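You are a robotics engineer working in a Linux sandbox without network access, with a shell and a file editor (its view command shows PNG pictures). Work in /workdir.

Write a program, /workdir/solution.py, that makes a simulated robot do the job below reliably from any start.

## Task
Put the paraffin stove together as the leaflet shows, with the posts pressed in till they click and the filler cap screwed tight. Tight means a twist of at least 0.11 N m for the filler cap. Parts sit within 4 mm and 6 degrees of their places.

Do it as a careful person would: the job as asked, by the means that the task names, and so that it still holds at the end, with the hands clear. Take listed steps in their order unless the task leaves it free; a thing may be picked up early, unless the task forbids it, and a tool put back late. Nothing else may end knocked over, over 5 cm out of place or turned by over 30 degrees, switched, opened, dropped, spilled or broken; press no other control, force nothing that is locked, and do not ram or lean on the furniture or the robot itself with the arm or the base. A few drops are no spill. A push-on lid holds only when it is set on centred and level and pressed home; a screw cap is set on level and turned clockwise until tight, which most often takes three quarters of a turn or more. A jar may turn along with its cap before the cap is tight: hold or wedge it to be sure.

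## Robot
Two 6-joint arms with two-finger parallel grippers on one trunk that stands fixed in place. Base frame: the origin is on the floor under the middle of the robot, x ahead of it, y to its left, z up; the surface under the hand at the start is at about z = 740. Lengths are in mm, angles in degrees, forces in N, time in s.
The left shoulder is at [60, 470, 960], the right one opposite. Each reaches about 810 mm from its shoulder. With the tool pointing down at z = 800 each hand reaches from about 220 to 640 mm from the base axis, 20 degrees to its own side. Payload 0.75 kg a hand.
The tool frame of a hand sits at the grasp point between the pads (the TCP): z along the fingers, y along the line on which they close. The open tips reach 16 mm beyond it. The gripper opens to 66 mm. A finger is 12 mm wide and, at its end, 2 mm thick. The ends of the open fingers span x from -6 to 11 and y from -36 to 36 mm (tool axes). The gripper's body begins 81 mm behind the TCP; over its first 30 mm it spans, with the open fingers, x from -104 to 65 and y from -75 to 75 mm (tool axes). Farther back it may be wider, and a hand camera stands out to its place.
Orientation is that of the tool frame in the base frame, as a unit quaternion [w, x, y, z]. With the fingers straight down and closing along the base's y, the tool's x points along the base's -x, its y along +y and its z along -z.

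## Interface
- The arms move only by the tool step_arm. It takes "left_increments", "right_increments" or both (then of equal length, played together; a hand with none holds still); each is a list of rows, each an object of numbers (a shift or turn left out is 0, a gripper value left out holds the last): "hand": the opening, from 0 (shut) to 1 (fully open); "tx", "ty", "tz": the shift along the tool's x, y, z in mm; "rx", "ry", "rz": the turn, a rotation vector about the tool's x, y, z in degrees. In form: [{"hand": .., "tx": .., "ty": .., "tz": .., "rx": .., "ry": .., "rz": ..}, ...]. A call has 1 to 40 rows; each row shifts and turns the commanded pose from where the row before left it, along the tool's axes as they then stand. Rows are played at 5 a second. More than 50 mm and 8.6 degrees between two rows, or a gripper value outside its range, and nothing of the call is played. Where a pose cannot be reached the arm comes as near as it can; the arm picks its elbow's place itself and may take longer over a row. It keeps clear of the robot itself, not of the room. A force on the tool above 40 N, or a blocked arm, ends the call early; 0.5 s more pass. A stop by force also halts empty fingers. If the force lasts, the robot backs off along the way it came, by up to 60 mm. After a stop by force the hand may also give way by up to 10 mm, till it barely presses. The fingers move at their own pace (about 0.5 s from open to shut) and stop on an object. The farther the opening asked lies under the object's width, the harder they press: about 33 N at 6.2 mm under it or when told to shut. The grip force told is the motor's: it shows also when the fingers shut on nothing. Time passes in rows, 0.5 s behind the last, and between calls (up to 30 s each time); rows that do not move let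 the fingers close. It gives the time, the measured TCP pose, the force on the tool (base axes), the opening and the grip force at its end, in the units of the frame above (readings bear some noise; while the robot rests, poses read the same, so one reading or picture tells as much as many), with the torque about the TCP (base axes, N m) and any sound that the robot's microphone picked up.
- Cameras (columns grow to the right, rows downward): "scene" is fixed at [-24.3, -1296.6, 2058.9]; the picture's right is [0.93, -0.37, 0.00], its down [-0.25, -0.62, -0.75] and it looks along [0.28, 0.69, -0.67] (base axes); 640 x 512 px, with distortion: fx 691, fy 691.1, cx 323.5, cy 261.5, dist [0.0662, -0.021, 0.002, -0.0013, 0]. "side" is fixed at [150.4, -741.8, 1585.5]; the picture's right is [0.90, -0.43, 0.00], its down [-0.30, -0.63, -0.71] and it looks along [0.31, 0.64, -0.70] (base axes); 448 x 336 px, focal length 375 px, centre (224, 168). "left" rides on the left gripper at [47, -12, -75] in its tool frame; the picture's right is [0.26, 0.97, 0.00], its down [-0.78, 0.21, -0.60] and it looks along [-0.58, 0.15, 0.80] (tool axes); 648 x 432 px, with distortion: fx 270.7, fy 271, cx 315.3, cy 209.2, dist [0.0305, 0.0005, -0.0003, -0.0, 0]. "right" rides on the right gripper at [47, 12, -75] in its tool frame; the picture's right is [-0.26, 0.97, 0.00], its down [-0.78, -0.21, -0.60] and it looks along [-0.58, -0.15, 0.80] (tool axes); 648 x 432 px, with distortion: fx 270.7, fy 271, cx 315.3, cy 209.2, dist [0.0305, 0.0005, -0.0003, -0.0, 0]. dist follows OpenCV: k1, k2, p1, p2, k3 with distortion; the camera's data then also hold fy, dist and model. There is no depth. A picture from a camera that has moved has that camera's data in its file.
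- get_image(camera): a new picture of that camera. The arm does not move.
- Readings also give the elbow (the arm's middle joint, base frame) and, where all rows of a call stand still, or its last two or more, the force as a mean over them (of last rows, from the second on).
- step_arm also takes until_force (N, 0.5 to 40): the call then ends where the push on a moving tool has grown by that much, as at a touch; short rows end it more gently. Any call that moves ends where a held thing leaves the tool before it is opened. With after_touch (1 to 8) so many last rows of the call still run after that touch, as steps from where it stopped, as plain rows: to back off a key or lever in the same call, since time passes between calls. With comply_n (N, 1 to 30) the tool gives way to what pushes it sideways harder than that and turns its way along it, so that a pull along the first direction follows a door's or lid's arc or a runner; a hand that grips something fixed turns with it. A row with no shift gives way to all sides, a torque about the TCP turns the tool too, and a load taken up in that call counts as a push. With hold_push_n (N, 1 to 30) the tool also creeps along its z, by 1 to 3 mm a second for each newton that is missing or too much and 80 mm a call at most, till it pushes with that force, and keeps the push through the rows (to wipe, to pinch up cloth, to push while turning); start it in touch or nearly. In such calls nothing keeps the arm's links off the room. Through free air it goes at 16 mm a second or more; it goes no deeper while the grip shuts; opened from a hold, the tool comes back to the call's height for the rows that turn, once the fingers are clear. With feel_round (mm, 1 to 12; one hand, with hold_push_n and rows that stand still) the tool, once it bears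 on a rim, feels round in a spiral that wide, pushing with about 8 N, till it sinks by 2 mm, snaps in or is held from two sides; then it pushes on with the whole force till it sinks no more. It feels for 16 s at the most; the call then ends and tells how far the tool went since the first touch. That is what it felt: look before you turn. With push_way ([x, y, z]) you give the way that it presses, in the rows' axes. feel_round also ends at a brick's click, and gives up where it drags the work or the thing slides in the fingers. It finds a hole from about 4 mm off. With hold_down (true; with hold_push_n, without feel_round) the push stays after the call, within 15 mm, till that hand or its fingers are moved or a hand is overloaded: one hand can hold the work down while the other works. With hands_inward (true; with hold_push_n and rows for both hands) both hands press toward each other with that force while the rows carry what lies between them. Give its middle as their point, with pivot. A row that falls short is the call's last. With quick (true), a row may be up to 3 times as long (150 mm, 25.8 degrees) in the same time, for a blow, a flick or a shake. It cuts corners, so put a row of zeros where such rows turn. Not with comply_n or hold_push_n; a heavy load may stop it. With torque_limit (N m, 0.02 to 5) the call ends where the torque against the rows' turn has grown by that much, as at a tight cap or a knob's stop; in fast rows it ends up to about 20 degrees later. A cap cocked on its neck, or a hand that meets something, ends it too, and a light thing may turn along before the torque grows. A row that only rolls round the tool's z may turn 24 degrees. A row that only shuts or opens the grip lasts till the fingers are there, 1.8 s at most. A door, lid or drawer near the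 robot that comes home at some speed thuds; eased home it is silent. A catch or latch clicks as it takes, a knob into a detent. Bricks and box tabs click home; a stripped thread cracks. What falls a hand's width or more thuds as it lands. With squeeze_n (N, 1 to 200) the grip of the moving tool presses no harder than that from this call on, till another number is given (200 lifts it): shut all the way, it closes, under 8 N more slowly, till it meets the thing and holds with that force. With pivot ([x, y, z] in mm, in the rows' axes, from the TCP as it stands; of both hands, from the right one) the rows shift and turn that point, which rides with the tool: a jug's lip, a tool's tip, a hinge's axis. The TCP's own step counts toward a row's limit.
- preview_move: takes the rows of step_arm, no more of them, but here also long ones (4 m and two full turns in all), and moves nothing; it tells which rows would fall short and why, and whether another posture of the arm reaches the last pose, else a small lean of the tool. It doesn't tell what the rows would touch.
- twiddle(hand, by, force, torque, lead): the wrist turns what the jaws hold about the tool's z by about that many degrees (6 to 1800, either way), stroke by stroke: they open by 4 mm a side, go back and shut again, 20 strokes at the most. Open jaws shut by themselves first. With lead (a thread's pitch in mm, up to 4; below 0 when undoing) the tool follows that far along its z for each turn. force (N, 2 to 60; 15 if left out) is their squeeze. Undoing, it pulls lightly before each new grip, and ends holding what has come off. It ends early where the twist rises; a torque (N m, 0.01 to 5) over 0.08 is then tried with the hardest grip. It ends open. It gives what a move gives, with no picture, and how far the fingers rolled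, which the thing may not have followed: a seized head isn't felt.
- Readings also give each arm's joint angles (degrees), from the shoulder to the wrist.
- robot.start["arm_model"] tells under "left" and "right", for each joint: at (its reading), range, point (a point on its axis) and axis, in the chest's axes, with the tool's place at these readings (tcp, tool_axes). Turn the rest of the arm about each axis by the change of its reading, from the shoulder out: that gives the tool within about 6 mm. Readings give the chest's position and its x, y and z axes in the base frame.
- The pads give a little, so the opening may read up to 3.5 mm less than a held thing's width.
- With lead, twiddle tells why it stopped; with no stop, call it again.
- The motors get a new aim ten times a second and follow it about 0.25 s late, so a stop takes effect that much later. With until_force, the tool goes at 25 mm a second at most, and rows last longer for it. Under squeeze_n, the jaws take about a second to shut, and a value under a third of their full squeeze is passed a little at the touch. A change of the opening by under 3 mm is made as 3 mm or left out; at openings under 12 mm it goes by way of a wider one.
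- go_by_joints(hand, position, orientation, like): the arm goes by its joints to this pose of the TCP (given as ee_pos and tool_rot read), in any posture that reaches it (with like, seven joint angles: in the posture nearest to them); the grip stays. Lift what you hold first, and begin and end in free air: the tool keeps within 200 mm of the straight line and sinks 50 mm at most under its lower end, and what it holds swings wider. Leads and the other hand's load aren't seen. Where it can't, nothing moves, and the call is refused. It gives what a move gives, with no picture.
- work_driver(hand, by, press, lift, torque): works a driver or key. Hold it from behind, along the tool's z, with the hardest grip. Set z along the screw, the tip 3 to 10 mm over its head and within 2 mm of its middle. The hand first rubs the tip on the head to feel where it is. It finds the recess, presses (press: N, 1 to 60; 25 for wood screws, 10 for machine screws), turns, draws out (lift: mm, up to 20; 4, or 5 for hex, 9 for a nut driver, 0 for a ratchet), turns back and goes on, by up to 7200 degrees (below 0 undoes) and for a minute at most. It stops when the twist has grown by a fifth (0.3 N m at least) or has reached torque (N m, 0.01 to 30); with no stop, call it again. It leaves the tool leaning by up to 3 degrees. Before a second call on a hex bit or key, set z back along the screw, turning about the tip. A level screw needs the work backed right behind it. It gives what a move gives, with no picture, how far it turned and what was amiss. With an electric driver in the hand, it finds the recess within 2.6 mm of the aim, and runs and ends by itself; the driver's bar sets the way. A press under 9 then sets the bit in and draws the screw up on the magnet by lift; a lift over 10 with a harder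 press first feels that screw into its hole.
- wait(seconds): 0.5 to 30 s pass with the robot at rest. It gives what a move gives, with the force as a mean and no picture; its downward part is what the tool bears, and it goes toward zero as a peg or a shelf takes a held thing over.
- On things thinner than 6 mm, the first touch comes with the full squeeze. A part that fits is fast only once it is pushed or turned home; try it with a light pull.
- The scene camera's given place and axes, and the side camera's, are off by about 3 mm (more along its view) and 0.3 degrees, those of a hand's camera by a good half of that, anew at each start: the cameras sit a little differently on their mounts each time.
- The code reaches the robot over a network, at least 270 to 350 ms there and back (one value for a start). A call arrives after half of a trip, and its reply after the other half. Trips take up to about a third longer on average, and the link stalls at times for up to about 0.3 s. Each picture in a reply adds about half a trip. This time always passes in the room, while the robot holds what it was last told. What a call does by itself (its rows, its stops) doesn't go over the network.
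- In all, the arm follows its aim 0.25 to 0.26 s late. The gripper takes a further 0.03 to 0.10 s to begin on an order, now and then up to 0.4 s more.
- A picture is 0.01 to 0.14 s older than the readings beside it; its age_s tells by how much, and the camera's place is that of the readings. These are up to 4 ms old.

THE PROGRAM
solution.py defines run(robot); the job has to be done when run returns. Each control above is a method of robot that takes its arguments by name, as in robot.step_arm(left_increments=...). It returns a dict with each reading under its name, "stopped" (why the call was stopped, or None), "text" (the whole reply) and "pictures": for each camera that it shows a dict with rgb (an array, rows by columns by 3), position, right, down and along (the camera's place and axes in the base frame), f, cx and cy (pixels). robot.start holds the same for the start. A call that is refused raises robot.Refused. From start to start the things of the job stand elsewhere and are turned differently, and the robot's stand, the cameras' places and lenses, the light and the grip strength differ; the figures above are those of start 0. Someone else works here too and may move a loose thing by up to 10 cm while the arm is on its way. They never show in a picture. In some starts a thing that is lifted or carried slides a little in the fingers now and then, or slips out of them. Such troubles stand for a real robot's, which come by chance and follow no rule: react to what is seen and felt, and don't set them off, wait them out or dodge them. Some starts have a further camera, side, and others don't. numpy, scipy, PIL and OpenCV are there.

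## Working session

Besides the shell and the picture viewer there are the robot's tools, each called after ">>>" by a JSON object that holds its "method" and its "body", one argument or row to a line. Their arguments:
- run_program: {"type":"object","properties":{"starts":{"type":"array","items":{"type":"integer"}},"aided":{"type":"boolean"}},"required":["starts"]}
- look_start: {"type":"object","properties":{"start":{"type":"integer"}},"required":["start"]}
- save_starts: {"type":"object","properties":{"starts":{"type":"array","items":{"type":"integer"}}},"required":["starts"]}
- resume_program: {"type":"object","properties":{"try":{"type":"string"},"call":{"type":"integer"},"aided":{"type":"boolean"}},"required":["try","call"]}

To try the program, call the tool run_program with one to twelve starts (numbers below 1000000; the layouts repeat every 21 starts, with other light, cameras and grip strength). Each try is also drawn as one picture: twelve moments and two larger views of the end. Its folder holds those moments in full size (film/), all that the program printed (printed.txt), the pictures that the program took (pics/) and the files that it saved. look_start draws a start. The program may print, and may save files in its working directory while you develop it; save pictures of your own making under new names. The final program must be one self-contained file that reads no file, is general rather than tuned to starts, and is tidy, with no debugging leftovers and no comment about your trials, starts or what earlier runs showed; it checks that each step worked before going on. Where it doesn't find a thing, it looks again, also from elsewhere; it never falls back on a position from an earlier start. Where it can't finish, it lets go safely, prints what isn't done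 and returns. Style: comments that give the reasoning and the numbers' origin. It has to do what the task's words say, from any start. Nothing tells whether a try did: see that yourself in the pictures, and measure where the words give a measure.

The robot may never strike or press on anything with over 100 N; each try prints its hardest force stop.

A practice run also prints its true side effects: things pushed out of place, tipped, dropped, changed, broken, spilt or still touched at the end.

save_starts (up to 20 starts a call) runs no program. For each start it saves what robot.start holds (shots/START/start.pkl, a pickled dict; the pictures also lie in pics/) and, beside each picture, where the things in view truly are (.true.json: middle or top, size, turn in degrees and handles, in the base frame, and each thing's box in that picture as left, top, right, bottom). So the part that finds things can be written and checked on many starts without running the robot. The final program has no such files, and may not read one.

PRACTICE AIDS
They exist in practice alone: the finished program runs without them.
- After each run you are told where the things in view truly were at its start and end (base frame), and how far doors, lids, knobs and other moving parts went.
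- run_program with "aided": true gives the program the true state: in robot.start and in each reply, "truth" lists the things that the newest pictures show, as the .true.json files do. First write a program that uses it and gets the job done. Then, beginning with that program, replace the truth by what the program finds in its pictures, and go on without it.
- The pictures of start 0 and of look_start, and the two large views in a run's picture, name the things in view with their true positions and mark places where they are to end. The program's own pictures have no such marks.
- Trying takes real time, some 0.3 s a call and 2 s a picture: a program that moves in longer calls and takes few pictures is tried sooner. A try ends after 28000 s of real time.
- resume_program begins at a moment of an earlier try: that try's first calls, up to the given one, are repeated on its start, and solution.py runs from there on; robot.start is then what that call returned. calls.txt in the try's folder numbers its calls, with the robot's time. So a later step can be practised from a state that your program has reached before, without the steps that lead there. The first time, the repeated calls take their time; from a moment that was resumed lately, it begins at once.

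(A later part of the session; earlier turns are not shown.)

>>> {"method": "run_program", "body": {
  "starts": [0,1,2,3,4,5,6,7],
  "aided": true
}}

```text
start 0: the program ran to its end; ended at 664 s after 255 calls; force stops 0; side effects: none; picture: runs/045_start0/film.png
truly, at the start (base frame, mm): stove tank middle [494.0, 38.0, 790.0], turned -94.0 degrees; wick middle [569.0, 321.0, 803.0], turned -96.0 degrees; wick middle [565.0, 287.0, 803.0], turned -96.0 degrees; wick middle [562.0, 253.0, 803.0], turned -96.0 degrees; wick middle [559.0, 219.0, 803.0], turned -96.0 degrees; wick middle [604.0, 317.0, 803.0], turned -96.0 degrees; wick middle [601.0, 283.0, 803.0], turned -96.0 degrees; wick middle [598.0, 249.0, 803.0], turned -96.0 degrees; wick middle [594.0, 216.0, 803.0], turned -96.0 degrees; narrow sleeve middle [385.0, -161.0, 780.0], turned -94.0 degrees; wide sleeve middle [548.0, -320.0, 780.0], turned -76.0 degrees; heat jacket middle [544.0, -176.0, 780.0], turned -90.0 degrees; flame spreader middle [292.0, -81.0, 752.0], turned -85.0 degrees; drip plate middle [366.0, 308.0, 748.0], turned -89.0 degrees; pot support middle [359.0, -334.0, 756.0], turned -92.0 degrees; post middle [622.0, 465.0, 814.0], turned -95.0 degrees
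truly, at the end (base frame, mm): stove tank middle [494.0, 38.0, 790.0], turned -94.0 degrees; wick middle [569.0, 321.0, 803.0], turned -96.0 degrees; wick middle [565.0, 287.0, 803.0], turned -96.0 degrees; wick middle [562.0, 253.0, 803.0], turned -96.0 degrees; wick middle [559.0, 219.0, 803.0], turned -96.0 degrees; wick middle [604.0, 317.0, 803.0], turned -96.0 degrees; wick middle [601.0, 283.0, 803.0], turned -96.0 degrees; wick middle [598.0, 249.0, 803.0], turned -96.0 degrees; wick middle [594.0, 216.0, 803.0], turned -96.0 degrees; narrow sleeve middle [493.0, 39.0, 872.0], turned -30.0 degrees; wide sleeve middle [494.0, 40.0, 872.0], turned -107.0 degrees; heat jacket middle [495.0, 37.0, 872.0], turned -111.0 degrees; flame spreader middle [494.0, 39.0, 916.0], turned 162.0 degrees; drip plate middle [366.0, 308.0, 748.0], turned -89.0 degrees; pot support middle [359.0, -334.0, 756.0], turned -92.0 degrees; post middle [622.0, 465.0, 814.0], turned -95.0 degrees
.9  5.6]
held heat jacket [-2.37  0.59  2.08  0.46 -0.39  1.64] [0.26, 0.22, 0.3, 0.08] [500.9   38.32  -4.51]
  highest side [0.66 0.64 0.79] 0.5
check heat jacket [  1.54  -0.23   0.23   0.25   0.02 -11.52] [0.32, 0.54, 0.57, 0.24]
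>> OK heat jacket
== saved heat at call 210 t=554.6
plan flame spreader right 3.8 40.0 [  43.   60.   69.   39.   76. -134.] [49. 53. 48. -3. 41.  7.]
miss [0.42 0.74 0.59] [ 0.02 -0.25  0.26  0.12 -0.46  0.17] [ 0.32 -0.29  0.08  0.04]
grasp [-0.35 -0.99 -0.76] opening 12.6 [0.41, 0.41]
>> DROP flame spreader row 3 at [299.55 -78.81 822.83]
Trying again, as the flame spreader slipped out.
  guess flame spreader [298.22 -80.89 739.11] 0.0 134.5 [298.73 -79.47 739.41] 0.0
   evidence flame spreader 0.15 1 -8.1 best 3.0
  guess flame spreader [298.69 -79.02 739.13] 0.0 131.3 [298.98 -78.63 739.31] 1.0
   evidence flame spreader 1 1 106.7 best 44.1
   evidence flame spreader 1 -1 107.4 best 106.7
  guess flame spreader [298.67 -79.   757.12] 0.0 107.4 [299.   -78.58 739.5 ] 1.0
   evidence flame spreader 0.15 1 -16.0 best 3.0
   evidence flame spreader 1 1 106.5 best 3.0
  guess flame spreader [298.64 -78.99 775.12] 0.0 106.5 [298.98 -78.64 739.77] 1.0
   evidence flame spreader 0.15 1 -23.0 best 3.0
   evidence flame spreader 1 1 14.8 best 3.0
  guess flame spreader [298.61 -78.97 793.12] 0.0 14.8 [283.77 -83.17 772.03] 8.0
   evidence flame spreader 0.15 1 -25.0 best 3.0
   evidence flame spreader 0.15 1 -26.1 best 3.0
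   evidence flame spreader 0.15 1 -26.4 best 3.0
  guess flame spreader [299.01 -78.56 739.13] 0.0 132.8 [299.02 -78.64 739.13] 0.0
  guess flame spreader [299.05 -78.55 739.13] 0.0 132.7 [299.03 -78.64 739.13] 0.0
  guess flame spreader [299.12 -78.62 739.13] 0.0 133.1 [299.03 -78.65 739.13] 0.0
plan flame spreader right 3.9 40.0 [  43.   60.   69.   39.   76. -134.] [49. 53. 48. -2. 41.  6.]
miss [ 0.71 -0.11 -0.57] [-0.07 -0.06  0.18  0.05 -0.36 -0.11] [ 0.09 -0.02  0.12  0.01]
grasp [ 0.82 -0.26 -0.2 ] opening 12.6 [0.4, 0.4]
held flame spreader [-0.68  0.11 -0.24 -0.09  1.05 -0.  ] [0.25, 0.15, 0.33, 0.21] [500.64  37.73  -4.39]
  lower -0.5,1.1,10.6 0.3,-0.8,5.9 -0.3,0.0,3.9 -0.3,0.1,2.3 0.0,0.4,-0.2 -0.9,0.1,-4.7 0.3,0.0,-5.0/2 0.7,0.6,-5.4 1.7,1.3,-5.6/5 z 0.4 tilt 0.6 [0.7 0.2 5.8]
   evidence flame spreader 1 1 39.0 best 35.8
check flame spreader [   1.29    0.88   -0.36    1.68   -0.06 -108.95] [0.35, 0.41, 0.4, 0.28]
>> OK flame spreader
== saved flam at call 255 t=663.2
real 1057s cpu 151s calls 256

start 1: the program ran to its end; ended at 1901 s after 762 calls; force stops 0; side effects: none; picture: runs/045_start1/film.png
truly, at the start (base frame, mm): stove tank middle [487.0, 19.0, 790.0], turned -85.0 degrees; wick middle [579.0, 300.0, 803.0], turned -103.0 degrees; wick middle [571.0, 266.0, 803.0], turned -103.0 degrees; wick middle [563.0, 233.0, 803.0], turned -103.0 degrees; wick middle [555.0, 200.0, 803.0], turned -103.0 degrees; wick middle [614.0, 291.0, 803.0], turned -103.0 degrees; wick middle [606.0, 258.0, 803.0], turned -103.0 degrees; wick middle [598.0, 225.0, 803.0], turned -103.0 degrees; wick middle [591.0, 192.0, 803.0], turned -103.0 degrees; narrow sleeve middle [426.0, -158.0, 780.0], turned -98.0 degrees; wide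 sleeve middle [536.0, -373.0, 780.0], turned -116.0 degrees; heat jacket middle [564.0, -200.0, 780.0], turned -90.0 degrees; flame spreader middle [315.0, -161.0, 752.0], turned -96.0 degrees; drip plate middle [384.0, 316.0, 748.0], turned -96.0 degrees; pot support middle [357.0, -307.0, 756.0], turned -88.0 degrees; post middle [697.0, 435.0, 814.0], turned -79.0 degrees
truly, at the end (base frame, mm): stove tank middle [487.0, 20.0, 790.0], turned -85.0 degrees; wick middle [579.0, 300.0, 803.0], turned -103.0 degrees; wick middle [571.0, 266.0, 803.0], turned -103.0 degrees; wick middle [563.0, 233.0, 803.0], turned -103.0 degrees; wick middle [555.0, 200.0, 803.0], turned -103.0 degrees; wick middle [614.0, 291.0, 803.0], turned -103.0 degrees; wick middle [606.0, 258.0, 803.0], turned -103.0 degrees; wick middle [598.0, 225.0, 803.0], turned -103.0 degrees; wick middle [591.0, 192.0, 803.0], turned -103.0 degrees; narrow sleeve middle [288.0, -188.0, 769.0], turned 102.0 degrees; wide sleeve middle [488.0, 19.0, 872.0], turned -80.0 degrees; heat jacket middle [486.0, 21.0, 872.0], turned -29.0 degrees; flame spreader middle [367.0, -190.0, 752.0], turned -123.0 degrees; drip plate middle [384.0, 316.0, 748.0], turned -96.0 degrees; pot support middle [357.0, -314.0, 756.0], turned -87.0 degrees; post middle [697.0, 435.0, 814.0], turned -79.0 degrees
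  evidence flame spreader 0.15 1 -28.8 best 3.0
   evidence flame spreader 0.15 1 -29.3 best 3.0
   evidence flame spreader 0.15 1 -30.2 best 3.0
   evidence flame spreader 0.15 1 -28.9 best 3.0
   evidence flame spreader 0.15 1 -29.3 best 3.0
   evidence flame spreader 0.15 1 -28.1 best 3.0
   evidence flame spreader 0.15 1 -28.5 best 3.0
   evidence flame spreader 0.15 1 -25.8 best 3.0
   evidence tank 1 -1 20.7 best 20.4
   evidence tank 0.15 1 6.0 best 3.0
   evidence tank 1 -1 14.5 best 11.8
   evidence tank 0.15 1 4.7 best 3.0
Trying again, as the flame spreader was not found.
   evidence flame spreader 0.15 1 -27.0 best 3.0
   evidence flame spreader 0.15 1 -25.7 best 3.0
   evidence flame spreader 0.15 1 -25.7 best 3.0
   evidence flame spreader 0.15 1 -24.8 best 3.0
   evidence flame spreader 0.15 1 -25.0 best 3.0
   evidence flame spreader 0.15 1 -27.5 best 3.0
   evidence flame spreader 0.15 1 -29.2 best 3.0
   evidence flame spreader 0.15 1 -29.3 best 3.0
   evidence flame spreader 0.15 1 -29.7 best 3.0
   evidence flame spreader 0.15 1 -28.7 best 3.0
   evidence flame spreader 0.15 1 -29.1 best 3.0
   evidence flame spreader 0.15 1 -27.8 best 3.0
   evidence flame spreader 0.15 1 -28.4 best 3.0
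   evidence flame spreader 0.15 1 -26.3 best 3.0
   evidence tank 1 -1 20.9 best 20.7
   evidence tank 0.15 1 6.6 best 3.0
   evidence tank 1 -1 14.5 best 11.0
   evidence tank 0.15 1 5.0 best 3.0
   evidence tank 1 1 6.4 best 5.0
Trying again, as the flame spreader was not found.
   evidence flame spreader 0.15 1 -29.3 best 3.0
   evidence flame spreader 0.15 1 -24.7 best 3.0
   evidence flame spreader 0.15 1 -25.6 best 3.0
   evidence flame spreader 0.15 1 -25.1 best 3.0
   evidence flame spreader 0.15 1 -25.6 best 3.0
   evidence flame spreader 0.15 1 -27.3 best 3.0
   evidence flame spreader 0.15 1 -28.8 best 3.0
   evidence flame spreader 0.15 1 -28.1 best 3.0
   evidence flame spreader 0.15 1 -29.9 best 3.0
   evidence flame spreader 0.15 1 -29.5 best 3.0
   evidence flame spreader 0.15 1 -29.7 best 3.0
   evidence flame spreader 0.15 1 -27.6 best 3.0
   evidence flame spreader 0.15 1 -28.9 best 3.0
   evidence flame spreader 0.15 1 -28.1 best 3.0
   evidence tank 1 1 17.8 best 17.2
   evidence tank 1 -1 18.1 best 17.8
   evidence tank 0.15 1 5.3 best 3.0
   evidence tank 1 -1 14.0 best 12.0
   evidence tank 0.15 1 4.6 best 3.0
>> FAIL flame spreader the flame spreader was not found
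== saved flam at call 762 t=1901.1
real 2342s cpu 350s calls 763

start 2: the program ran to its end; ended at 3620 s after 1041 calls; force stops 0; side effects: none; picture: runs/045_start2/film.png
truly, at the start (base frame, mm): stove tank middle [511.0, 29.0, 790.0], turned -99.0 degrees; wick middle [552.0, 307.0, 803.0], turned -91.0 degrees; wick middle [551.0, 273.0, 803.0], turned -91.0 degrees; wick middle [551.0, 239.0, 803.0], turned -91.0 degrees; wick middle [551.0, 205.0, 803.0], turned -91.0 degrees; wick middle [588.0, 307.0, 803.0], turned -91.0 degrees; wick middle [587.0, 273.0, 803.0], turned -91.0 degrees; wick middle [587.0, 239.0, 803.0], turned -91.0 degrees; wick middle [587.0, 205.0, 803.0], turned -91.0 degrees; narrow sleeve middle [423.0, -165.0, 780.0], turned -72.0 degrees; wide sleeve middle [545.0, -336.0, 780.0], turned -86.0 degrees; heat jacket middle [545.0, -197.0, 780.0], turned -91.0 degrees; flame spreader middle [314.0, -152.0, 752.0], turned -120.0 degrees; drip plate middle [385.0, 361.0, 748.0], turned -83.0 degrees; pot support middle [358.0, -323.0, 756.0], turned -95.0 degrees; post middle [605.0, 454.0, 814.0], turned -97.0 degrees
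truly, at the end (base frame, mm): stove tank middle [511.0, 29.0, 790.0], turned -99.0 degrees; wick middle [552.0, 307.0, 803.0], turned -91.0 degrees; wick middle [551.0, 273.0, 803.0], turned -91.0 degrees; wick middle [551.0, 239.0, 803.0], turned -91.0 degrees; wick middle [551.0, 205.0, 803.0], turned -91.0 degrees; wick middle [588.0, 307.0, 803.0], turned -91.0 degrees; wick middle [587.0, 273.0, 803.0], turned -91.0 degrees; wick middle [587.0, 239.0, 803.0], turned -91.0 degrees; wick middle [587.0, 205.0, 803.0], turned -91.0 degrees; narrow sleeve middle [373.0, -268.0, 772.0], turned -21.0 degrees; wide sleeve middle [438.0, -328.0, 793.0], turned -116.0 degrees; heat jacket middle [512.0, 28.0, 872.0], turned -96.0 degrees; flame spreader middle [510.0, 34.0, 853.0], turned 100.0 degrees; drip plate middle [385.0, 361.0, 748.0], turned -83.0 degrees; pot support middle [358.0, -323.0, 756.0], turned -95.0 degrees; post middle [605.0, 454.0, 814.0], turned -97.0 degrees
] 0.0 64.1 [509.21  33.75 841.16] 2.0
plan flame spreader right -66.2 40.0 [49. 58. 51.  0. 30.  0.] [48. 53. 48.  3. 37. -2.]
plan flame spreader left -62.2 36.0 [-37.  51.  61. -32.  38.  48.] [-45.  46.  58.   2.  41. -11.]
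Trying again, as there is no way to handle the flame spreader.
   evidence flame spreader 0.15 1 -7.4 best 3.0
   evidence flame spreader 0.15 1 -27.8 best 3.0
   evidence flame spreader 0.15 1 0.0 best 3.0
   evidence flame spreader 0.15 1 0.0 best 3.0
   evidence flame spreader 0.15 1 0.0 best 3.0
   evidence flame spreader 0.15 1 0.0 best 3.0
   evidence flame spreader 0.15 1 0.0 best 3.0
   evidence flame spreader 1 1 63.5 best 41.3
  guess flame spreader [509.24  33.71 829.14] 0.0 63.5 [509.1   33.44 841.08] 1.0
plan flame spreader right -66.2 40.0 [48. 58. 52.  0. 28. -0.] [48. 53. 48.  3. 37. -2.]
plan flame spreader left -62.2 35.0 [-38.  52.  61. -30.  38.  47.] [-45.  46.  58.   2.  41. -11.]
Trying again, as there is no way to handle the flame spreader.
   evidence flame spreader 0.15 1 -7.3 best 3.0
   evidence flame spreader 0.15 1 -27.7 best 3.0
   evidence flame spreader 0.15 1 0.0 best 3.0
   evidence flame spreader 0.15 1 0.0 best 3.0
   evidence flame spreader 0.15 1 0.0 best 3.0
   evidence flame spreader 0.15 1 0.0 best 3.0
   evidence flame spreader 0.15 1 0.0 best 3.0
  guess flame spreader [509.13  33.39 829.3 ] 0.0 62.6 [509.68  33.68 839.57] 2.0
plan flame spreader right -65.6 40.0 [48. 58. 51.  0. 29.  0.] [48. 53. 48.  3. 37. -2.]
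plan flame spreader left -62.8 41.0 [-34.  53.  62. -47.  41.  71.] [-45.  43.  65.   5.  31. -14.]
Trying again, as there is no way to handle the flame spreader.
   evidence flame spreader 0.15 1 -7.5 best 3.0
   evidence flame spreader 0.15 1 -28.8 best 3.0
   evidence flame spreader 0.15 1 0.0 best 3.0
   evidence flame spreader 0.15 1 0.0 best 3.0
   evidence flame spreader 0.15 1 0.0 best 3.0
   evidence flame spreader 0.15 1 0.0 best 3.0
   evidence flame spreader 0.15 1 0.0 best 3.0
   evidence flame spreader 1 1 63.7 best 29.7
   evidence flame spreader 1 -1 64.1 best 63.7
  guess flame spreader [509.7   33.65 829.39] 0.0 64.1 [509.16  33.8  840.87] 1.0
plan flame spreader right -66.4 40.0 [48. 58. 51.  0. 30.  0.] [48. 53. 48.  3. 37. -2.]
plan flame spreader left -62.4 35.0 [-37.  52.  61. -31.  39.  48.] [-45.  46.  58.   2.  41. -11.]
>> FAIL flame spreader there is no way to handle the flame spreader
== saved flam at call 1041 t=3620.1
real 4715s cpu 1519s calls 1042

start 3: the program ran to its end; ended at 1588 s after 467 calls; force stops 0; side effects: none; picture: runs/045_start3/film.png
truly, at the start (base frame, mm): stove tank middle [519.0, 25.0, 790.0], turned -88.0 degrees; wick middle [591.0, 290.0, 803.0], turned -76.0 degrees; wick middle [599.0, 257.0, 803.0], turned -76.0 degrees; wick middle [607.0, 224.0, 803.0], turned -76.0 degrees; wick middle [615.0, 191.0, 803.0], turned -76.0 degrees; wick middle [626.0, 299.0, 803.0], turned -76.0 degrees; wick middle [634.0, 266.0, 803.0], turned -76.0 degrees; wick middle [642.0, 233.0, 803.0], turned -76.0 degrees; wick middle [650.0, 200.0, 803.0], turned -76.0 degrees; narrow sleeve middle [317.0, -59.0, 780.0], turned -91.0 degrees; wide sleeve middle [565.0, -340.0, 780.0], turned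 -92.0 degrees; heat jacket middle [564.0, -189.0, 780.0], turned -95.0 degrees; flame spreader middle [352.0, -155.0, 752.0], turned -84.0 degrees; drip plate middle [407.0, 339.0, 748.0], turned -90.0 degrees; pot support middle [356.0, -313.0, 756.0], turned -84.0 degrees; post middle [630.0, 449.0, 814.0], turned -121.0 degrees
truly, at the end (base frame, mm): stove tank middle [519.0, 25.0, 790.0], turned -88.0 degrees; wick middle [591.0, 290.0, 803.0], turned -76.0 degrees; wick middle [599.0, 257.0, 803.0], turned -76.0 degrees; wick middle [607.0, 224.0, 803.0], turned -76.0 degrees; wick middle [615.0, 191.0, 803.0], turned -76.0 degrees; wick middle [626.0, 299.0, 803.0], turned -76.0 degrees; wick middle [634.0, 266.0, 803.0], turned -76.0 degrees; wick middle [642.0, 233.0, 803.0], turned -76.0 degrees; wick middle [650.0, 200.0, 803.0], turned -76.0 degrees; narrow sleeve middle [361.0, -250.0, 772.0], turned -45.0 degrees; wide sleeve middle [466.0, -322.0, 792.0], turned -87.0 degrees; heat jacket middle [517.0, 26.0, 872.0], turned -51.0 degrees; flame spreader middle [534.0, 22.0, 853.0], turned 35.0 degrees; drip plate middle [407.0, 339.0, 748.0], turned -90.0 degrees; pot support middle [355.0, -314.0, 756.0], turned -83.0 degrees; post middle [630.0, 449.0, 814.0], turned -121.0 degrees
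.1 37.0 [-47.  56.  53.  19.  37. -24.] [-43.  47.  60.  -4.  35.  12.]
Trying again, as there is no way to handle the flame spreader.
   evidence flame spreader 0.15 1 -9.5 best 3.0
   evidence flame spreader 0.15 1 -28.1 best 3.0
   evidence flame spreader 0.15 1 0.0 best 3.0
   evidence flame spreader 0.15 1 0.0 best 3.0
   evidence flame spreader 0.15 1 0.0 best 3.0
   evidence flame spreader 0.15 1 0.0 best 3.0
   evidence flame spreader 0.15 1 0.0 best 3.0
   evidence flame spreader 0.15 1 -3.8 best 3.0
   evidence flame spreader 1 1 44.0 best 3.0
  guess flame spreader [533.57  16.55 829.16] 0.0 44.0 [533.85  16.32 840.23] 2.0
plan flame spreader right -67.9 41.0 [ 54.  67.  35. -35.  51.  57.] [49. 53. 48. -7. 38.  8.]
plan flame spreader left -62.2 41.0 [-45.  54.  61.  11.  26.  -9.] [-43.  47.  60.  -4.  35.  12.]
Trying again, as there is no way to handle the flame spreader.
   evidence flame spreader 0.15 1 -9.6 best 3.0
   evidence flame spreader 0.15 1 -29.2 best 3.0
   evidence flame spreader 0.15 1 0.0 best 3.0
   evidence flame spreader 0.15 1 0.0 best 3.0
   evidence flame spreader 0.15 1 0.0 best 3.0
   evidence flame spreader 0.15 1 0.0 best 3.0
   evidence flame spreader 0.15 1 0.0 best 3.0
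   evidence flame spreader 1 1 41.4 best 26.3
   evidence flame spreader 1 -1 41.5 best 41.4
  guess flame spreader [533.86  16.34 829.12] 0.0 41.5 [533.75  15.96 839.77] 1.0
plan flame spreader right -68.3 41.0 [ 54.  67.  34. -35.  52.  57.] [49. 53. 48. -7. 38.  8.]
plan flame spreader left -62.0 41.0 [-45.  54.  60.   9.  26.  -7.] [-43.  47.  60.  -4.  35.  12.]
Trying again, as there is no way to handle the flame spreader.
   evidence flame spreader 0.15 1 -9.4 best 3.0
   evidence flame spreader 0.15 1 -28.9 best 3.0
   evidence flame spreader 0.15 1 0.0 best 3.0
   evidence flame spreader 0.15 1 0.0 best 3.0
   evidence flame spreader 0.15 1 0.0 best 3.0
   evidence flame spreader 0.15 1 0.0 best 3.0
   evidence flame spreader 0.15 1 0.0 best 3.0
   evidence flame spreader 0.15 1 -3.7 best 3.0
   evidence flame spreader 1 1 40.9 best 3.0
  guess flame spreader [533.76  15.98 829.07] 0.0 40.9 [533.85  15.65 840.24] 2.0
plan flame spreader right -67.6 42.0 [ 54.  67.  35. -36.  50.  58.] [49. 53. 48. -7. 38.  8.]
plan flame spreader left -62.3 41.0 [-45.  54.  61.  11.  26.  -8.] [-43.  47.  60.  -4.  35.  12.]
>> FAIL flame spreader there is no way to handle the flame spreader
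== saved flam at call 467 t=1588.1
real 2180s cpu 545s calls 468

start 4: the program ran to its end; ended at 649 s after 251 calls; force stops 0; side effects: none; picture: runs/045_start4/film.png
truly, at the start (base frame, mm): stove tank middle [494.0, 19.0, 790.0], turned -87.0 degrees; wick middle [577.0, 304.0, 803.0], turned -96.0 degrees; wick middle [573.0, 270.0, 803.0], turned -96.0 degrees; wick middle [570.0, 236.0, 803.0], turned -96.0 degrees; wick middle [566.0, 203.0, 803.0], turned -96.0 degrees; wick middle [612.0, 300.0, 803.0], turned -96.0 degrees; wick middle [609.0, 267.0, 803.0], turned -96.0 degrees; wick middle [605.0, 233.0, 803.0], turned -96.0 degrees; wick middle [602.0, 199.0, 803.0], turned -96.0 degrees; narrow sleeve middle [422.0, -185.0, 780.0], turned -109.0 degrees; wide sleeve middle [594.0, -372.0, 780.0], turned -113.0 degrees; heat jacket middle [572.0, -202.0, 780.0], turned -87.0 degrees; flame spreader middle [327.0, -163.0, 752.0], turned -99.0 degrees; drip plate middle [382.0, 334.0, 748.0], turned -98.0 degrees; pot support middle [357.0, -348.0, 756.0], turned -95.0 degrees; post middle [582.0, 438.0, 814.0], turned -89.0 degrees
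truly, at the end (base frame, mm): stove tank middle [494.0, 19.0, 790.0], turned -87.0 degrees; wick middle [577.0, 304.0, 803.0], turned -96.0 degrees; wick middle [573.0, 270.0, 803.0], turned -96.0 degrees; wick middle [570.0, 236.0, 803.0], turned -96.0 degrees; wick middle [566.0, 203.0, 803.0], turned -96.0 degrees; wick middle [612.0, 300.0, 803.0], turned -96.0 degrees; wick middle [609.0, 267.0, 803.0], turned -96.0 degrees; wick middle [605.0, 233.0, 803.0], turned -96.0 degrees; wick middle [602.0, 199.0, 803.0], turned -96.0 degrees; narrow sleeve middle [495.0, 20.0, 872.0], turned -38.0 degrees; wide sleeve middle [496.0, 20.0, 872.0], turned 4.0 degrees; heat jacket middle [495.0, 20.0, 872.0], turned -37.0 degrees; flame spreader middle [496.0, 19.0, 916.0], turned 11.0 degrees; drip plate middle [382.0, 334.0, 748.0], turned -98.0 degrees; pot support middle [357.0, -349.0, 756.0], turned -95.0 degrees; post middle [582.0, 438.0, 814.0], turned -89.0 degrees
94.97  15.3    2.98]
  highest side [1.67 0.62 0.11] 0.7
check heat jacket [ 1.16  0.27  0.43  0.13 -0.19 41.4 ] [0.24, 0.52, 0.53, 0.18]
>> OK heat jacket
== saved heat at call 209 t=541.4
plan flame spreader right 4.9 40.0 [ 60.  61.  68. -21.  85. 153.] [48. 49. 55. -3. 36. 13.]
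miss [0.61 1.19 1.09] [ 0.16 -0.52  0.57 -0.38 -0.83  0.22] [ 0.46 -0.55 -0.08 -0.03]
grasp [ 0.08  0.71 -1.72] opening 12.6 [0.27, 0.28]
>> DROP flame spreader row 11 at [ 340.17 -149.9   957.45]
  [215] !! step_arm None ['heard: thud']
Trying again, as the flame spreader slipped out.
   evidence flame spreader 0.15 1 -26.7 best 3.0
   evidence flame spreader 1 1 119.3 best 3.0
   evidence flame spreader 1 -1 120.2 best 119.3
  guess flame spreader [ 326.84 -165.91  738.11] 0.0 120.2 [ 330.24 -148.35  738.47] 2.0
   evidence flame spreader 0.15 1 -12.4 best 3.0
   evidence flame spreader 0.15 1 -18.7 best 3.0
   evidence flame spreader 0.15 1 -23.1 best 3.0
   evidence flame spreader 0.15 1 -27.6 best 3.0
   evidence flame spreader 0.15 1 -27.1 best 3.0
   evidence flame spreader 0.15 1 -27.0 best 3.0
   evidence flame spreader 0.15 1 -30.1 best 3.0
   evidence flame spreader 0.15 1 -29.4 best 3.0
   evidence flame spreader 0.15 1 -29.3 best 3.0
   evidence flame spreader 0.15 1 -29.5 best 3.0
   evidence flame spreader 0.15 1 -29.0 best 3.0
   evidence flame spreader 0.15 1 -27.1 best 3.0
   evidence flame spreader 0.15 1 -30.3 best 3.0
   evidence flame spreader 0.15 1 -28.7 best 3.0
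  guess flame spreader [ 330.31 -148.03  738.18] 0.0 144.7 [ 330.22 -148.26  738.18] 0.0
  guess flame spreader [ 330.14 -148.05  738.18] 0.0 145.6 [ 330.22 -148.27  738.18] 0.0
  guess flame spreader [ 330.5  -148.32  738.18] 0.0 145.1 [ 330.24 -148.3   738.18] 0.0
plan flame spreader right 4.8 40.0 [ 62.  61.  68. -25.  82. 147.] [48. 49. 55. -3. 36. 13.]
miss [-0.19 -1.1   0.55] [ 0.09 -0.71  1.2  -0.4  -1.08  0.23] [ 0.14 -0.14 -0.08 -0.1 ]
grasp [-1.08 -0.49 -0.07] opening 12.8 [0.34, 0.35]
   evidence flame spreader 1 -1 24.9 best 21.8
held flame spreader [-0.63  0.38 -0.71  0.05  1.51 -0.31] [0.15, 0.32, 0.32, 0.19] [495.53  15.61   3.02]
  lower -1.3,-0.2,8.2 -0.9,0.1,6.8 -0.8,0.1,3.2 0.1,-0.1,-0.4 1.7,-0.1,-1.7 1.0,0.6,-4.7/4 1.4,1.0,-5.0/8 z 1.0 tilt 0.5 [0.5 0.6 8.4]
   evidence flame spreader 1 -1 34.1 best 32.8
check flame spreader [  1.35  -0.62   0.54  -0.91  -2.04 110.26] [0.25, 0.28, 0.42, 0.21]
>> OK flame spreader
== saved flam at call 251 t=647.8
real 1084s cpu 170s calls 252

start 5: the program ran to its end; ended at 2433 s after 731 calls; force stops 0; side effects: wick inner is still touched; picture: runs/045_start5/film.png
truly, at the start (base frame, mm): stove tank middle [488.0, 28.0, 790.0], turned -87.0 degrees; wick middle [559.0, 293.0, 803.0], turned -71.0 degrees; wick middle [570.0, 261.0, 803.0], turned -71.0 degrees; wick middle [581.0, 229.0, 803.0], turned -71.0 degrees; wick middle [592.0, 197.0, 803.0], turned -71.0 degrees; wick middle [593.0, 305.0, 803.0], turned -71.0 degrees; wick middle [604.0, 273.0, 803.0], turned -71.0 degrees; wick middle [615.0, 241.0, 803.0], turned -71.0 degrees; wick middle [626.0, 209.0, 803.0], turned -71.0 degrees; narrow sleeve middle [408.0, -160.0, 780.0], turned -79.0 degrees; wide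 sleeve middle [545.0, -387.0, 780.0], turned -111.0 degrees; heat jacket middle [543.0, -210.0, 780.0], turned -95.0 degrees; flame spreader middle [312.0, -154.0, 752.0], turned -101.0 degrees; drip plate middle [391.0, 352.0, 748.0], turned -90.0 degrees; pot support middle [356.0, -328.0, 756.0], turned -85.0 degrees; post middle [608.0, 473.0, 814.0], turned -113.0 degrees
truly, at the end (base frame, mm): stove tank middle [488.0, 28.0, 790.0], turned -87.0 degrees; wick middle [559.0, 293.0, 803.0], turned -71.0 degrees; wick middle [570.0, 261.0, 803.0], turned -71.0 degrees; wick middle [581.0, 229.0, 803.0], turned -71.0 degrees; wick middle [592.0, 197.0, 803.0], turned -71.0 degrees; wick middle [593.0, 305.0, 803.0], turned -71.0 degrees; wick middle [604.0, 273.0, 803.0], turned -71.0 degrees; wick middle [615.0, 241.0, 803.0], turned -71.0 degrees; wick middle [626.0, 209.0, 803.0], turned -71.0 degrees; narrow sleeve middle [222.0, -253.0, 768.0], turned -106.0 degrees; wide sleeve middle [490.0, 29.0, 872.0], turned -111.0 degrees; heat jacket middle [489.0, 29.0, 872.0], turned -23.0 degrees; flame spreader middle [490.0, 27.0, 853.0], turned 125.0 degrees; drip plate middle [391.0, 352.0, 748.0], turned -90.0 degrees; pot support middle [356.0, -328.0, 756.0], turned -85.0 degrees; post middle [608.0, 473.0, 814.0], turned -113.0 degrees
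.3 36.0 [-48.  48.  68.   7.  28.  -3.] [-47.  44.  62.   4.  40.  -0.]
Trying again, as there is no way to handle the flame spreader.
   evidence flame spreader 0.15 1 -8.4 best 3.0
   evidence flame spreader 0.15 1 -26.3 best 3.0
   evidence flame spreader 0.15 1 0.0 best 3.0
   evidence flame spreader 0.15 1 0.0 best 3.0
   evidence flame spreader 0.15 1 0.0 best 3.0
   evidence flame spreader 0.15 1 0.0 best 3.0
   evidence flame spreader 0.15 1 0.0 best 3.0
   evidence flame spreader 0.15 1 -8.9 best 3.0
   evidence flame spreader 1 1 24.2 best 3.0
   evidence flame spreader 1 -1 35.5 best 24.2
  guess flame spreader [491.68  28.15 828.11] 0.0 35.5 [491.57  28.25 840.5 ] 2.0
plan flame spreader right -61.8 40.0 [ 49.  55.  58.   6.  27. -10.] [49. 51. 53.  5. 37. -7.]
plan flame spreader left -59.4 35.0 [-46.  49.  67.  -7.  30.  18.] [-47.  44.  62.   4.  40.  -0.]
Trying again, as there is no way to handle the flame spreader.
   evidence flame spreader 0.15 1 -8.4 best 3.0
   evidence flame spreader 0.15 1 -27.3 best 3.0
   evidence flame spreader 0.15 1 0.0 best 3.0
   evidence flame spreader 0.15 1 0.0 best 3.0
   evidence flame spreader 0.15 1 0.0 best 3.0
   evidence flame spreader 0.15 1 0.0 best 3.0
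   evidence flame spreader 0.15 1 0.0 best 3.0
   evidence flame spreader 1 1 38.1 best 11.2
   evidence flame spreader 1 -1 38.3 best 38.1
  guess flame spreader [491.57  28.25 828.27] 0.0 38.3 [491.38  27.91 840.59] 1.0
plan flame spreader right -62.0 40.0 [ 48.  55.  58.   6.  27. -10.] [49. 51. 53.  5. 36. -7.]
plan flame spreader left -59.4 35.0 [-48.  48.  67.   6.  29.  -3.] [-47.  44.  62.   4.  40.  -0.]
Trying again, as there is no way to handle the flame spreader.
   evidence flame spreader 0.15 1 -8.5 best 3.0
   evidence flame spreader 0.15 1 -25.4 best 3.0
   evidence flame spreader 0.15 1 0.0 best 3.0
   evidence flame spreader 0.15 1 0.0 best 3.0
   evidence flame spreader 0.15 1 0.0 best 3.0
   evidence flame spreader 0.15 1 0.0 best 3.0
   evidence flame spreader 0.15 1 0.0 best 3.0
   evidence flame spreader 1 1 38.9 best 12.2
  guess flame spreader [491.38  27.91 828.25] 0.0 38.9 [491.41  28.22 840.52] 1.0
plan flame spreader right -62.2 41.0 [ 48.  55.  58.   7.  27. -11.] [49. 51. 53.  5. 36. -7.]
plan flame spreader left -59.3 35.0 [-46.  49.  67.  -6.  30.  17.] [-47.  44.  62.   4.  40.  -0.]
>> FAIL flame spreader there is no way to handle the flame spreader
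== saved flam at call 731 t=2433.1
real 3880s cpu 943s calls 732

start 6: the program ran to its end; ended at 2588 s after 748 calls; force stops 0; side effects: wick inner on the floor; picture: runs/045_start6/film.png
truly, at the start (base frame, mm): stove tank middle [467.0, 40.0, 790.0], turned -92.0 degrees; wick middle [619.0, 303.0, 803.0], turned -89.0 degrees; wick middle [619.0, 269.0, 803.0], turned -89.0 degrees; wick middle [620.0, 235.0, 803.0], turned -89.0 degrees; wick middle [620.0, 201.0, 803.0], turned -89.0 degrees; wick middle [655.0, 304.0, 803.0], turned -89.0 degrees; wick middle [655.0, 270.0, 803.0], turned -89.0 degrees; wick middle [656.0, 236.0, 803.0], turned -89.0 degrees; wick middle [656.0, 202.0, 803.0], turned -89.0 degrees; narrow sleeve middle [411.0, -146.0, 780.0], turned -90.0 degrees; wide sleeve middle [537.0, -377.0, 780.0], turned -106.0 degrees; heat jacket middle [556.0, -206.0, 780.0], turned -91.0 degrees; flame spreader middle [311.0, -142.0, 752.0], turned -108.0 degrees; drip plate middle [390.0, 346.0, 748.0], turned -82.0 degrees; pot support middle [355.0, -321.0, 756.0], turned -85.0 degrees; post middle [581.0, 451.0, 814.0], turned -76.0 degrees
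truly, at the end (base frame, mm): stove tank middle [467.0, 40.0, 790.0], turned -92.0 degrees; wick middle [619.0, 303.0, 803.0], turned -89.0 degrees; wick middle [619.0, 269.0, 803.0], turned -89.0 degrees; wick middle [620.0, 235.0, 803.0], turned -89.0 degrees; wick middle [620.0, 201.0, 803.0], turned -89.0 degrees; wick middle [655.0, 304.0, 803.0], turned -89.0 degrees; wick middle [655.0, 270.0, 803.0], turned -89.0 degrees; wick middle [656.0, 236.0, 803.0], turned -89.0 degrees; wick middle [656.0, 202.0, 803.0], turned -89.0 degrees; narrow sleeve middle [-702.0, -363.0, 29.0], turned -17.0 degrees; wide sleeve middle [467.0, 41.0, 872.0], turned -104.0 degrees; heat jacket middle [468.0, 40.0, 872.0], turned -136.0 degrees; flame spreader middle [466.0, 40.0, 853.0], turned 126.0 degrees; drip plate middle [390.0, 346.0, 748.0], turned -82.0 degrees; pot support middle [354.0, -321.0, 756.0], turned -85.0 degrees; post middle [581.0, 451.0, 814.0], turned -76.0 degrees
60.8 29.0 [-47.  46.  69.   6.  36. -11.] [-47.  43.  62.   3.  48.  -8.]
Trying again, as there is no way to handle the flame spreader.
   evidence flame spreader 0.15 1 -8.3 best 3.0
   evidence flame spreader 0.15 1 -26.9 best 3.0
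   evidence flame spreader 0.15 1 0.0 best 3.0
   evidence flame spreader 0.15 1 0.0 best 3.0
   evidence flame spreader 0.15 1 0.0 best 3.0
   evidence flame spreader 0.15 1 0.0 best 3.0
   evidence flame spreader 0.15 1 0.0 best 3.0
   evidence flame spreader 0.15 1 5.0 best 3.0
   evidence flame spreader 1 1 33.9 best 5.0
  guess flame spreader [467.64  37.65 829.38] 0.0 33.9 [467.02  37.54 841.22] 2.0
plan flame spreader right -62.7 41.0 [ 53.  53.  62. -11.  25.  11.] [53. 49. 56. -7. 35.  7.]
plan flame spreader left -60.9 29.0 [-48.  46.  69.   6.  37. -11.] [-47.  43.  62.   3.  48.  -8.]
Trying again, as there is no way to handle the flame spreader.
   evidence flame spreader 0.15 1 -9.0 best 3.0
   evidence flame spreader 0.15 1 -22.2 best 3.0
   evidence flame spreader 0.15 1 0.0 best 3.0
   evidence flame spreader 0.15 1 0.0 best 3.0
   evidence flame spreader 0.15 1 0.0 best 3.0
   evidence flame spreader 0.15 1 0.0 best 3.0
   evidence flame spreader 0.15 1 0.0 best 3.0
   evidence flame spreader 0.15 1 7.3 best 3.0
   evidence flame spreader 1 1 29.3 best 7.3
  guess flame spreader [467.06  37.56 829.41] 0.0 29.3 [467.53  37.4  841.4 ] 3.0
plan flame spreader right -62.9 42.0 [ 54.  53.  62. -12.  24.  12.] [53. 49. 56. -6. 35.  7.]
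plan flame spreader left -60.7 29.0 [-46.  46.  70.  -2.  36.   6.] [-47.  43.  62.   3.  48.  -8.]
Trying again, as there is no way to handle the flame spreader.
   evidence flame spreader 0.15 1 -8.6 best 3.0
   evidence flame spreader 0.15 1 -19.5 best 3.0
   evidence flame spreader 0.15 1 0.0 best 3.0
   evidence flame spreader 0.15 1 0.0 best 3.0
   evidence flame spreader 0.15 1 0.0 best 3.0
   evidence flame spreader 0.15 1 0.0 best 3.0
   evidence flame spreader 0.15 1 0.0 best 3.0
   evidence flame spreader 0.15 1 5.5 best 3.0
   evidence flame spreader 1 1 34.3 best 5.5
  guess flame spreader [467.57  37.42 829.43] 0.0 34.3 [466.85  37.05 841.62] 2.0
plan flame spreader right -63.0 41.0 [ 54.  53.  61. -11.  26.  11.] [53. 48. 56. -7. 35.  7.]
plan flame spreader left -60.6 29.0 [-47.  46.  69.   5.  36. -11.] [-47.  43.  62.   3.  48.  -8.]
>> FAIL flame spreader there is no way to handle the flame spreader
== saved flam at call 748 t=2587.5
real 3675s cpu 1106s calls 749

start 7: the program ran to its end; ended at 683 s after 265 calls; force stops 0; side effects: none; picture: runs/045_start7/film.png
truly, at the start (base frame, mm): stove tank middle [513.0, 39.0, 790.0], turned -86.0 degrees; wick middle [585.0, 315.0, 803.0], turned -85.0 degrees; wick middle [588.0, 281.0, 803.0], turned -85.0 degrees; wick middle [591.0, 247.0, 803.0], turned -85.0 degrees; wick middle [594.0, 213.0, 803.0], turned -85.0 degrees; wick middle [620.0, 318.0, 803.0], turned -85.0 degrees; wick middle [624.0, 284.0, 803.0], turned -85.0 degrees; wick middle [627.0, 251.0, 803.0], turned -85.0 degrees; wick middle [630.0, 217.0, 803.0], turned -85.0 degrees; narrow sleeve middle [402.0, -189.0, 780.0], turned -70.0 degrees; wide sleeve middle [584.0, -339.0, 780.0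], turned -97.0 degrees; heat jacket middle [568.0, -192.0, 780.0], turned -90.0 degrees; flame spreader middle [293.0, -142.0, 752.0], turned -116.0 degrees; drip plate middle [392.0, 369.0, 748.0], turned -98.0 degrees; pot support middle [362.0, -362.0, 756.0], turned -85.0 degrees; post middle [629.0, 455.0, 814.0], turned -105.0 degrees
truly, at the end (base frame, mm): stove tank middle [513.0, 39.0, 790.0], turned -86.0 degrees; wick middle [585.0, 315.0, 803.0], turned -85.0 degrees; wick middle [588.0, 281.0, 803.0], turned -85.0 degrees; wick middle [591.0, 247.0, 803.0], turned -85.0 degrees; wick middle [594.0, 213.0, 803.0], turned -85.0 degrees; wick middle [620.0, 318.0, 803.0], turned -85.0 degrees; wick middle [624.0, 284.0, 803.0], turned -85.0 degrees; wick middle [627.0, 251.0, 803.0], turned -85.0 degrees; wick middle [630.0, 217.0, 803.0], turned -85.0 degrees; narrow sleeve middle [513.0, 40.0, 872.0], turned -176.0 degrees; wide sleeve middle [514.0, 40.0, 872.0], turned -126.0 degrees; heat jacket middle [513.0, 40.0, 872.0], turned -35.0 degrees; flame spreader middle [514.0, 40.0, 916.0], turned 108.0 degrees; drip plate middle [392.0, 369.0, 748.0], turned -98.0 degrees; pot support middle [362.0, -362.0, 756.0], turned -85.0 degrees; post middle [629.0, 455.0, 814.0], turned -105.0 degrees
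rd: thud']
Trying again, as the flame spreader slipped out.
   evidence flame spreader 0.15 1 -22.3 best 3.0
   evidence flame spreader 1 1 99.7 best 3.0
   evidence flame spreader 1 -1 100.7 best 99.7
  guess flame spreader [ 296.11 -143.63  737.94] 0.0 100.7 [ 305.69 -150.71  738.23] 1.0
   evidence flame spreader 0.15 1 -8.6 best 3.0
   evidence flame spreader 0.15 1 -21.0 best 3.0
   evidence flame spreader 1 1 99.8 best 3.0
  guess flame spreader [ 309.57 -132.4   737.95] 0.0 99.8 [ 305.82 -150.67  738.09] 2.0
   evidence flame spreader 0.15 1 -22.1 best 3.0
   evidence flame spreader 1 1 99.0 best 3.0
   evidence flame spreader 1 -1 99.5 best 99.0
  guess flame spreader [ 309.57 -132.41  755.94] 0.0 99.5 [ 305.84 -150.79  738.42] 1.0
   evidence flame spreader 0.15 1 -21.5 best 3.0
   evidence flame spreader 1 1 20.5 best 3.0
   evidence flame spreader 1 -1 100.1 best 20.5
  guess flame spreader [ 309.56 -132.42  773.94] 0.0 100.1 [ 305.78 -150.81  738.62] 1.0
   evidence flame spreader 0.15 1 -25.9 best 3.0
   evidence flame spreader 0.15 1 -28.7 best 3.0
   evidence flame spreader 0.15 1 -29.2 best 3.0
   evidence flame spreader 0.15 1 -29.6 best 3.0
   evidence flame spreader 0.15 1 -28.7 best 3.0
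   evidence flame spreader 0.15 1 -28.5 best 3.0
   evidence flame spreader 0.15 1 -27.5 best 3.0
   evidence flame spreader 0.15 1 -27.1 best 3.0
   evidence flame spreader 0.15 1 -27.1 best 3.0
   evidence flame spreader 0.15 1 -28.6 best 3.0
  guess flame spreader [ 306.05 -150.84  737.93] 0.0 126.5 [ 305.88 -150.91  737.93] 0.0
  guess flame spreader [ 305.88 -150.79  737.93] 0.0 125.2 [ 305.85 -150.91  737.93] 0.0
  guess flame spreader [ 306.08 -151.1   737.93] 0.0 125.2 [ 305.89 -150.95  737.93] 0.0
plan flame spreader right 2.9 40.0 [  41.   61.   69.   23.   85. -152.] [50. 57. 41. -7. 43.  6.]
miss [-0.59 -1.38 -0.74] [-0.01 -0.07  0.32 -0.18 -0.16  0.01] [ 0.2  -0.08 -0.06 -0.  ]
grasp [0.12 1.39 0.6 ] opening 12.6 [0.38, 0.38]
   evidence flame spreader 1 -1 22.7 best 15.1
held flame spreader [-0.26  0.24 -0.94 -0.3   1.33 -0.13] [0.3, 0.16, 0.33, 0.17] [517.48  35.73   3.67]
  lower 0.2,0.0,8.7 0.1,0.2,7.8 -0.8,0.0,3.5 -0.9,-0.3,1.2 -0.4,0.4,-0.7 0.6,0.1,-2.8 0.8,0.2,-4.9/3 1.8,0.9,-5.1/7 z 0.9 tilt 0.3 [0.3 1.4 8.5]
   evidence flame spreader 1 -1 39.6 best 38.2
check flame spreader [   1.26    0.19    0.36    2.09    0.44 -139.58] [0.33, 0.27, 0.44, 0.27]
>> OK flame spreader
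== saved flam at call 265 t=681.5
real 1080s cpu 155s calls 266
```

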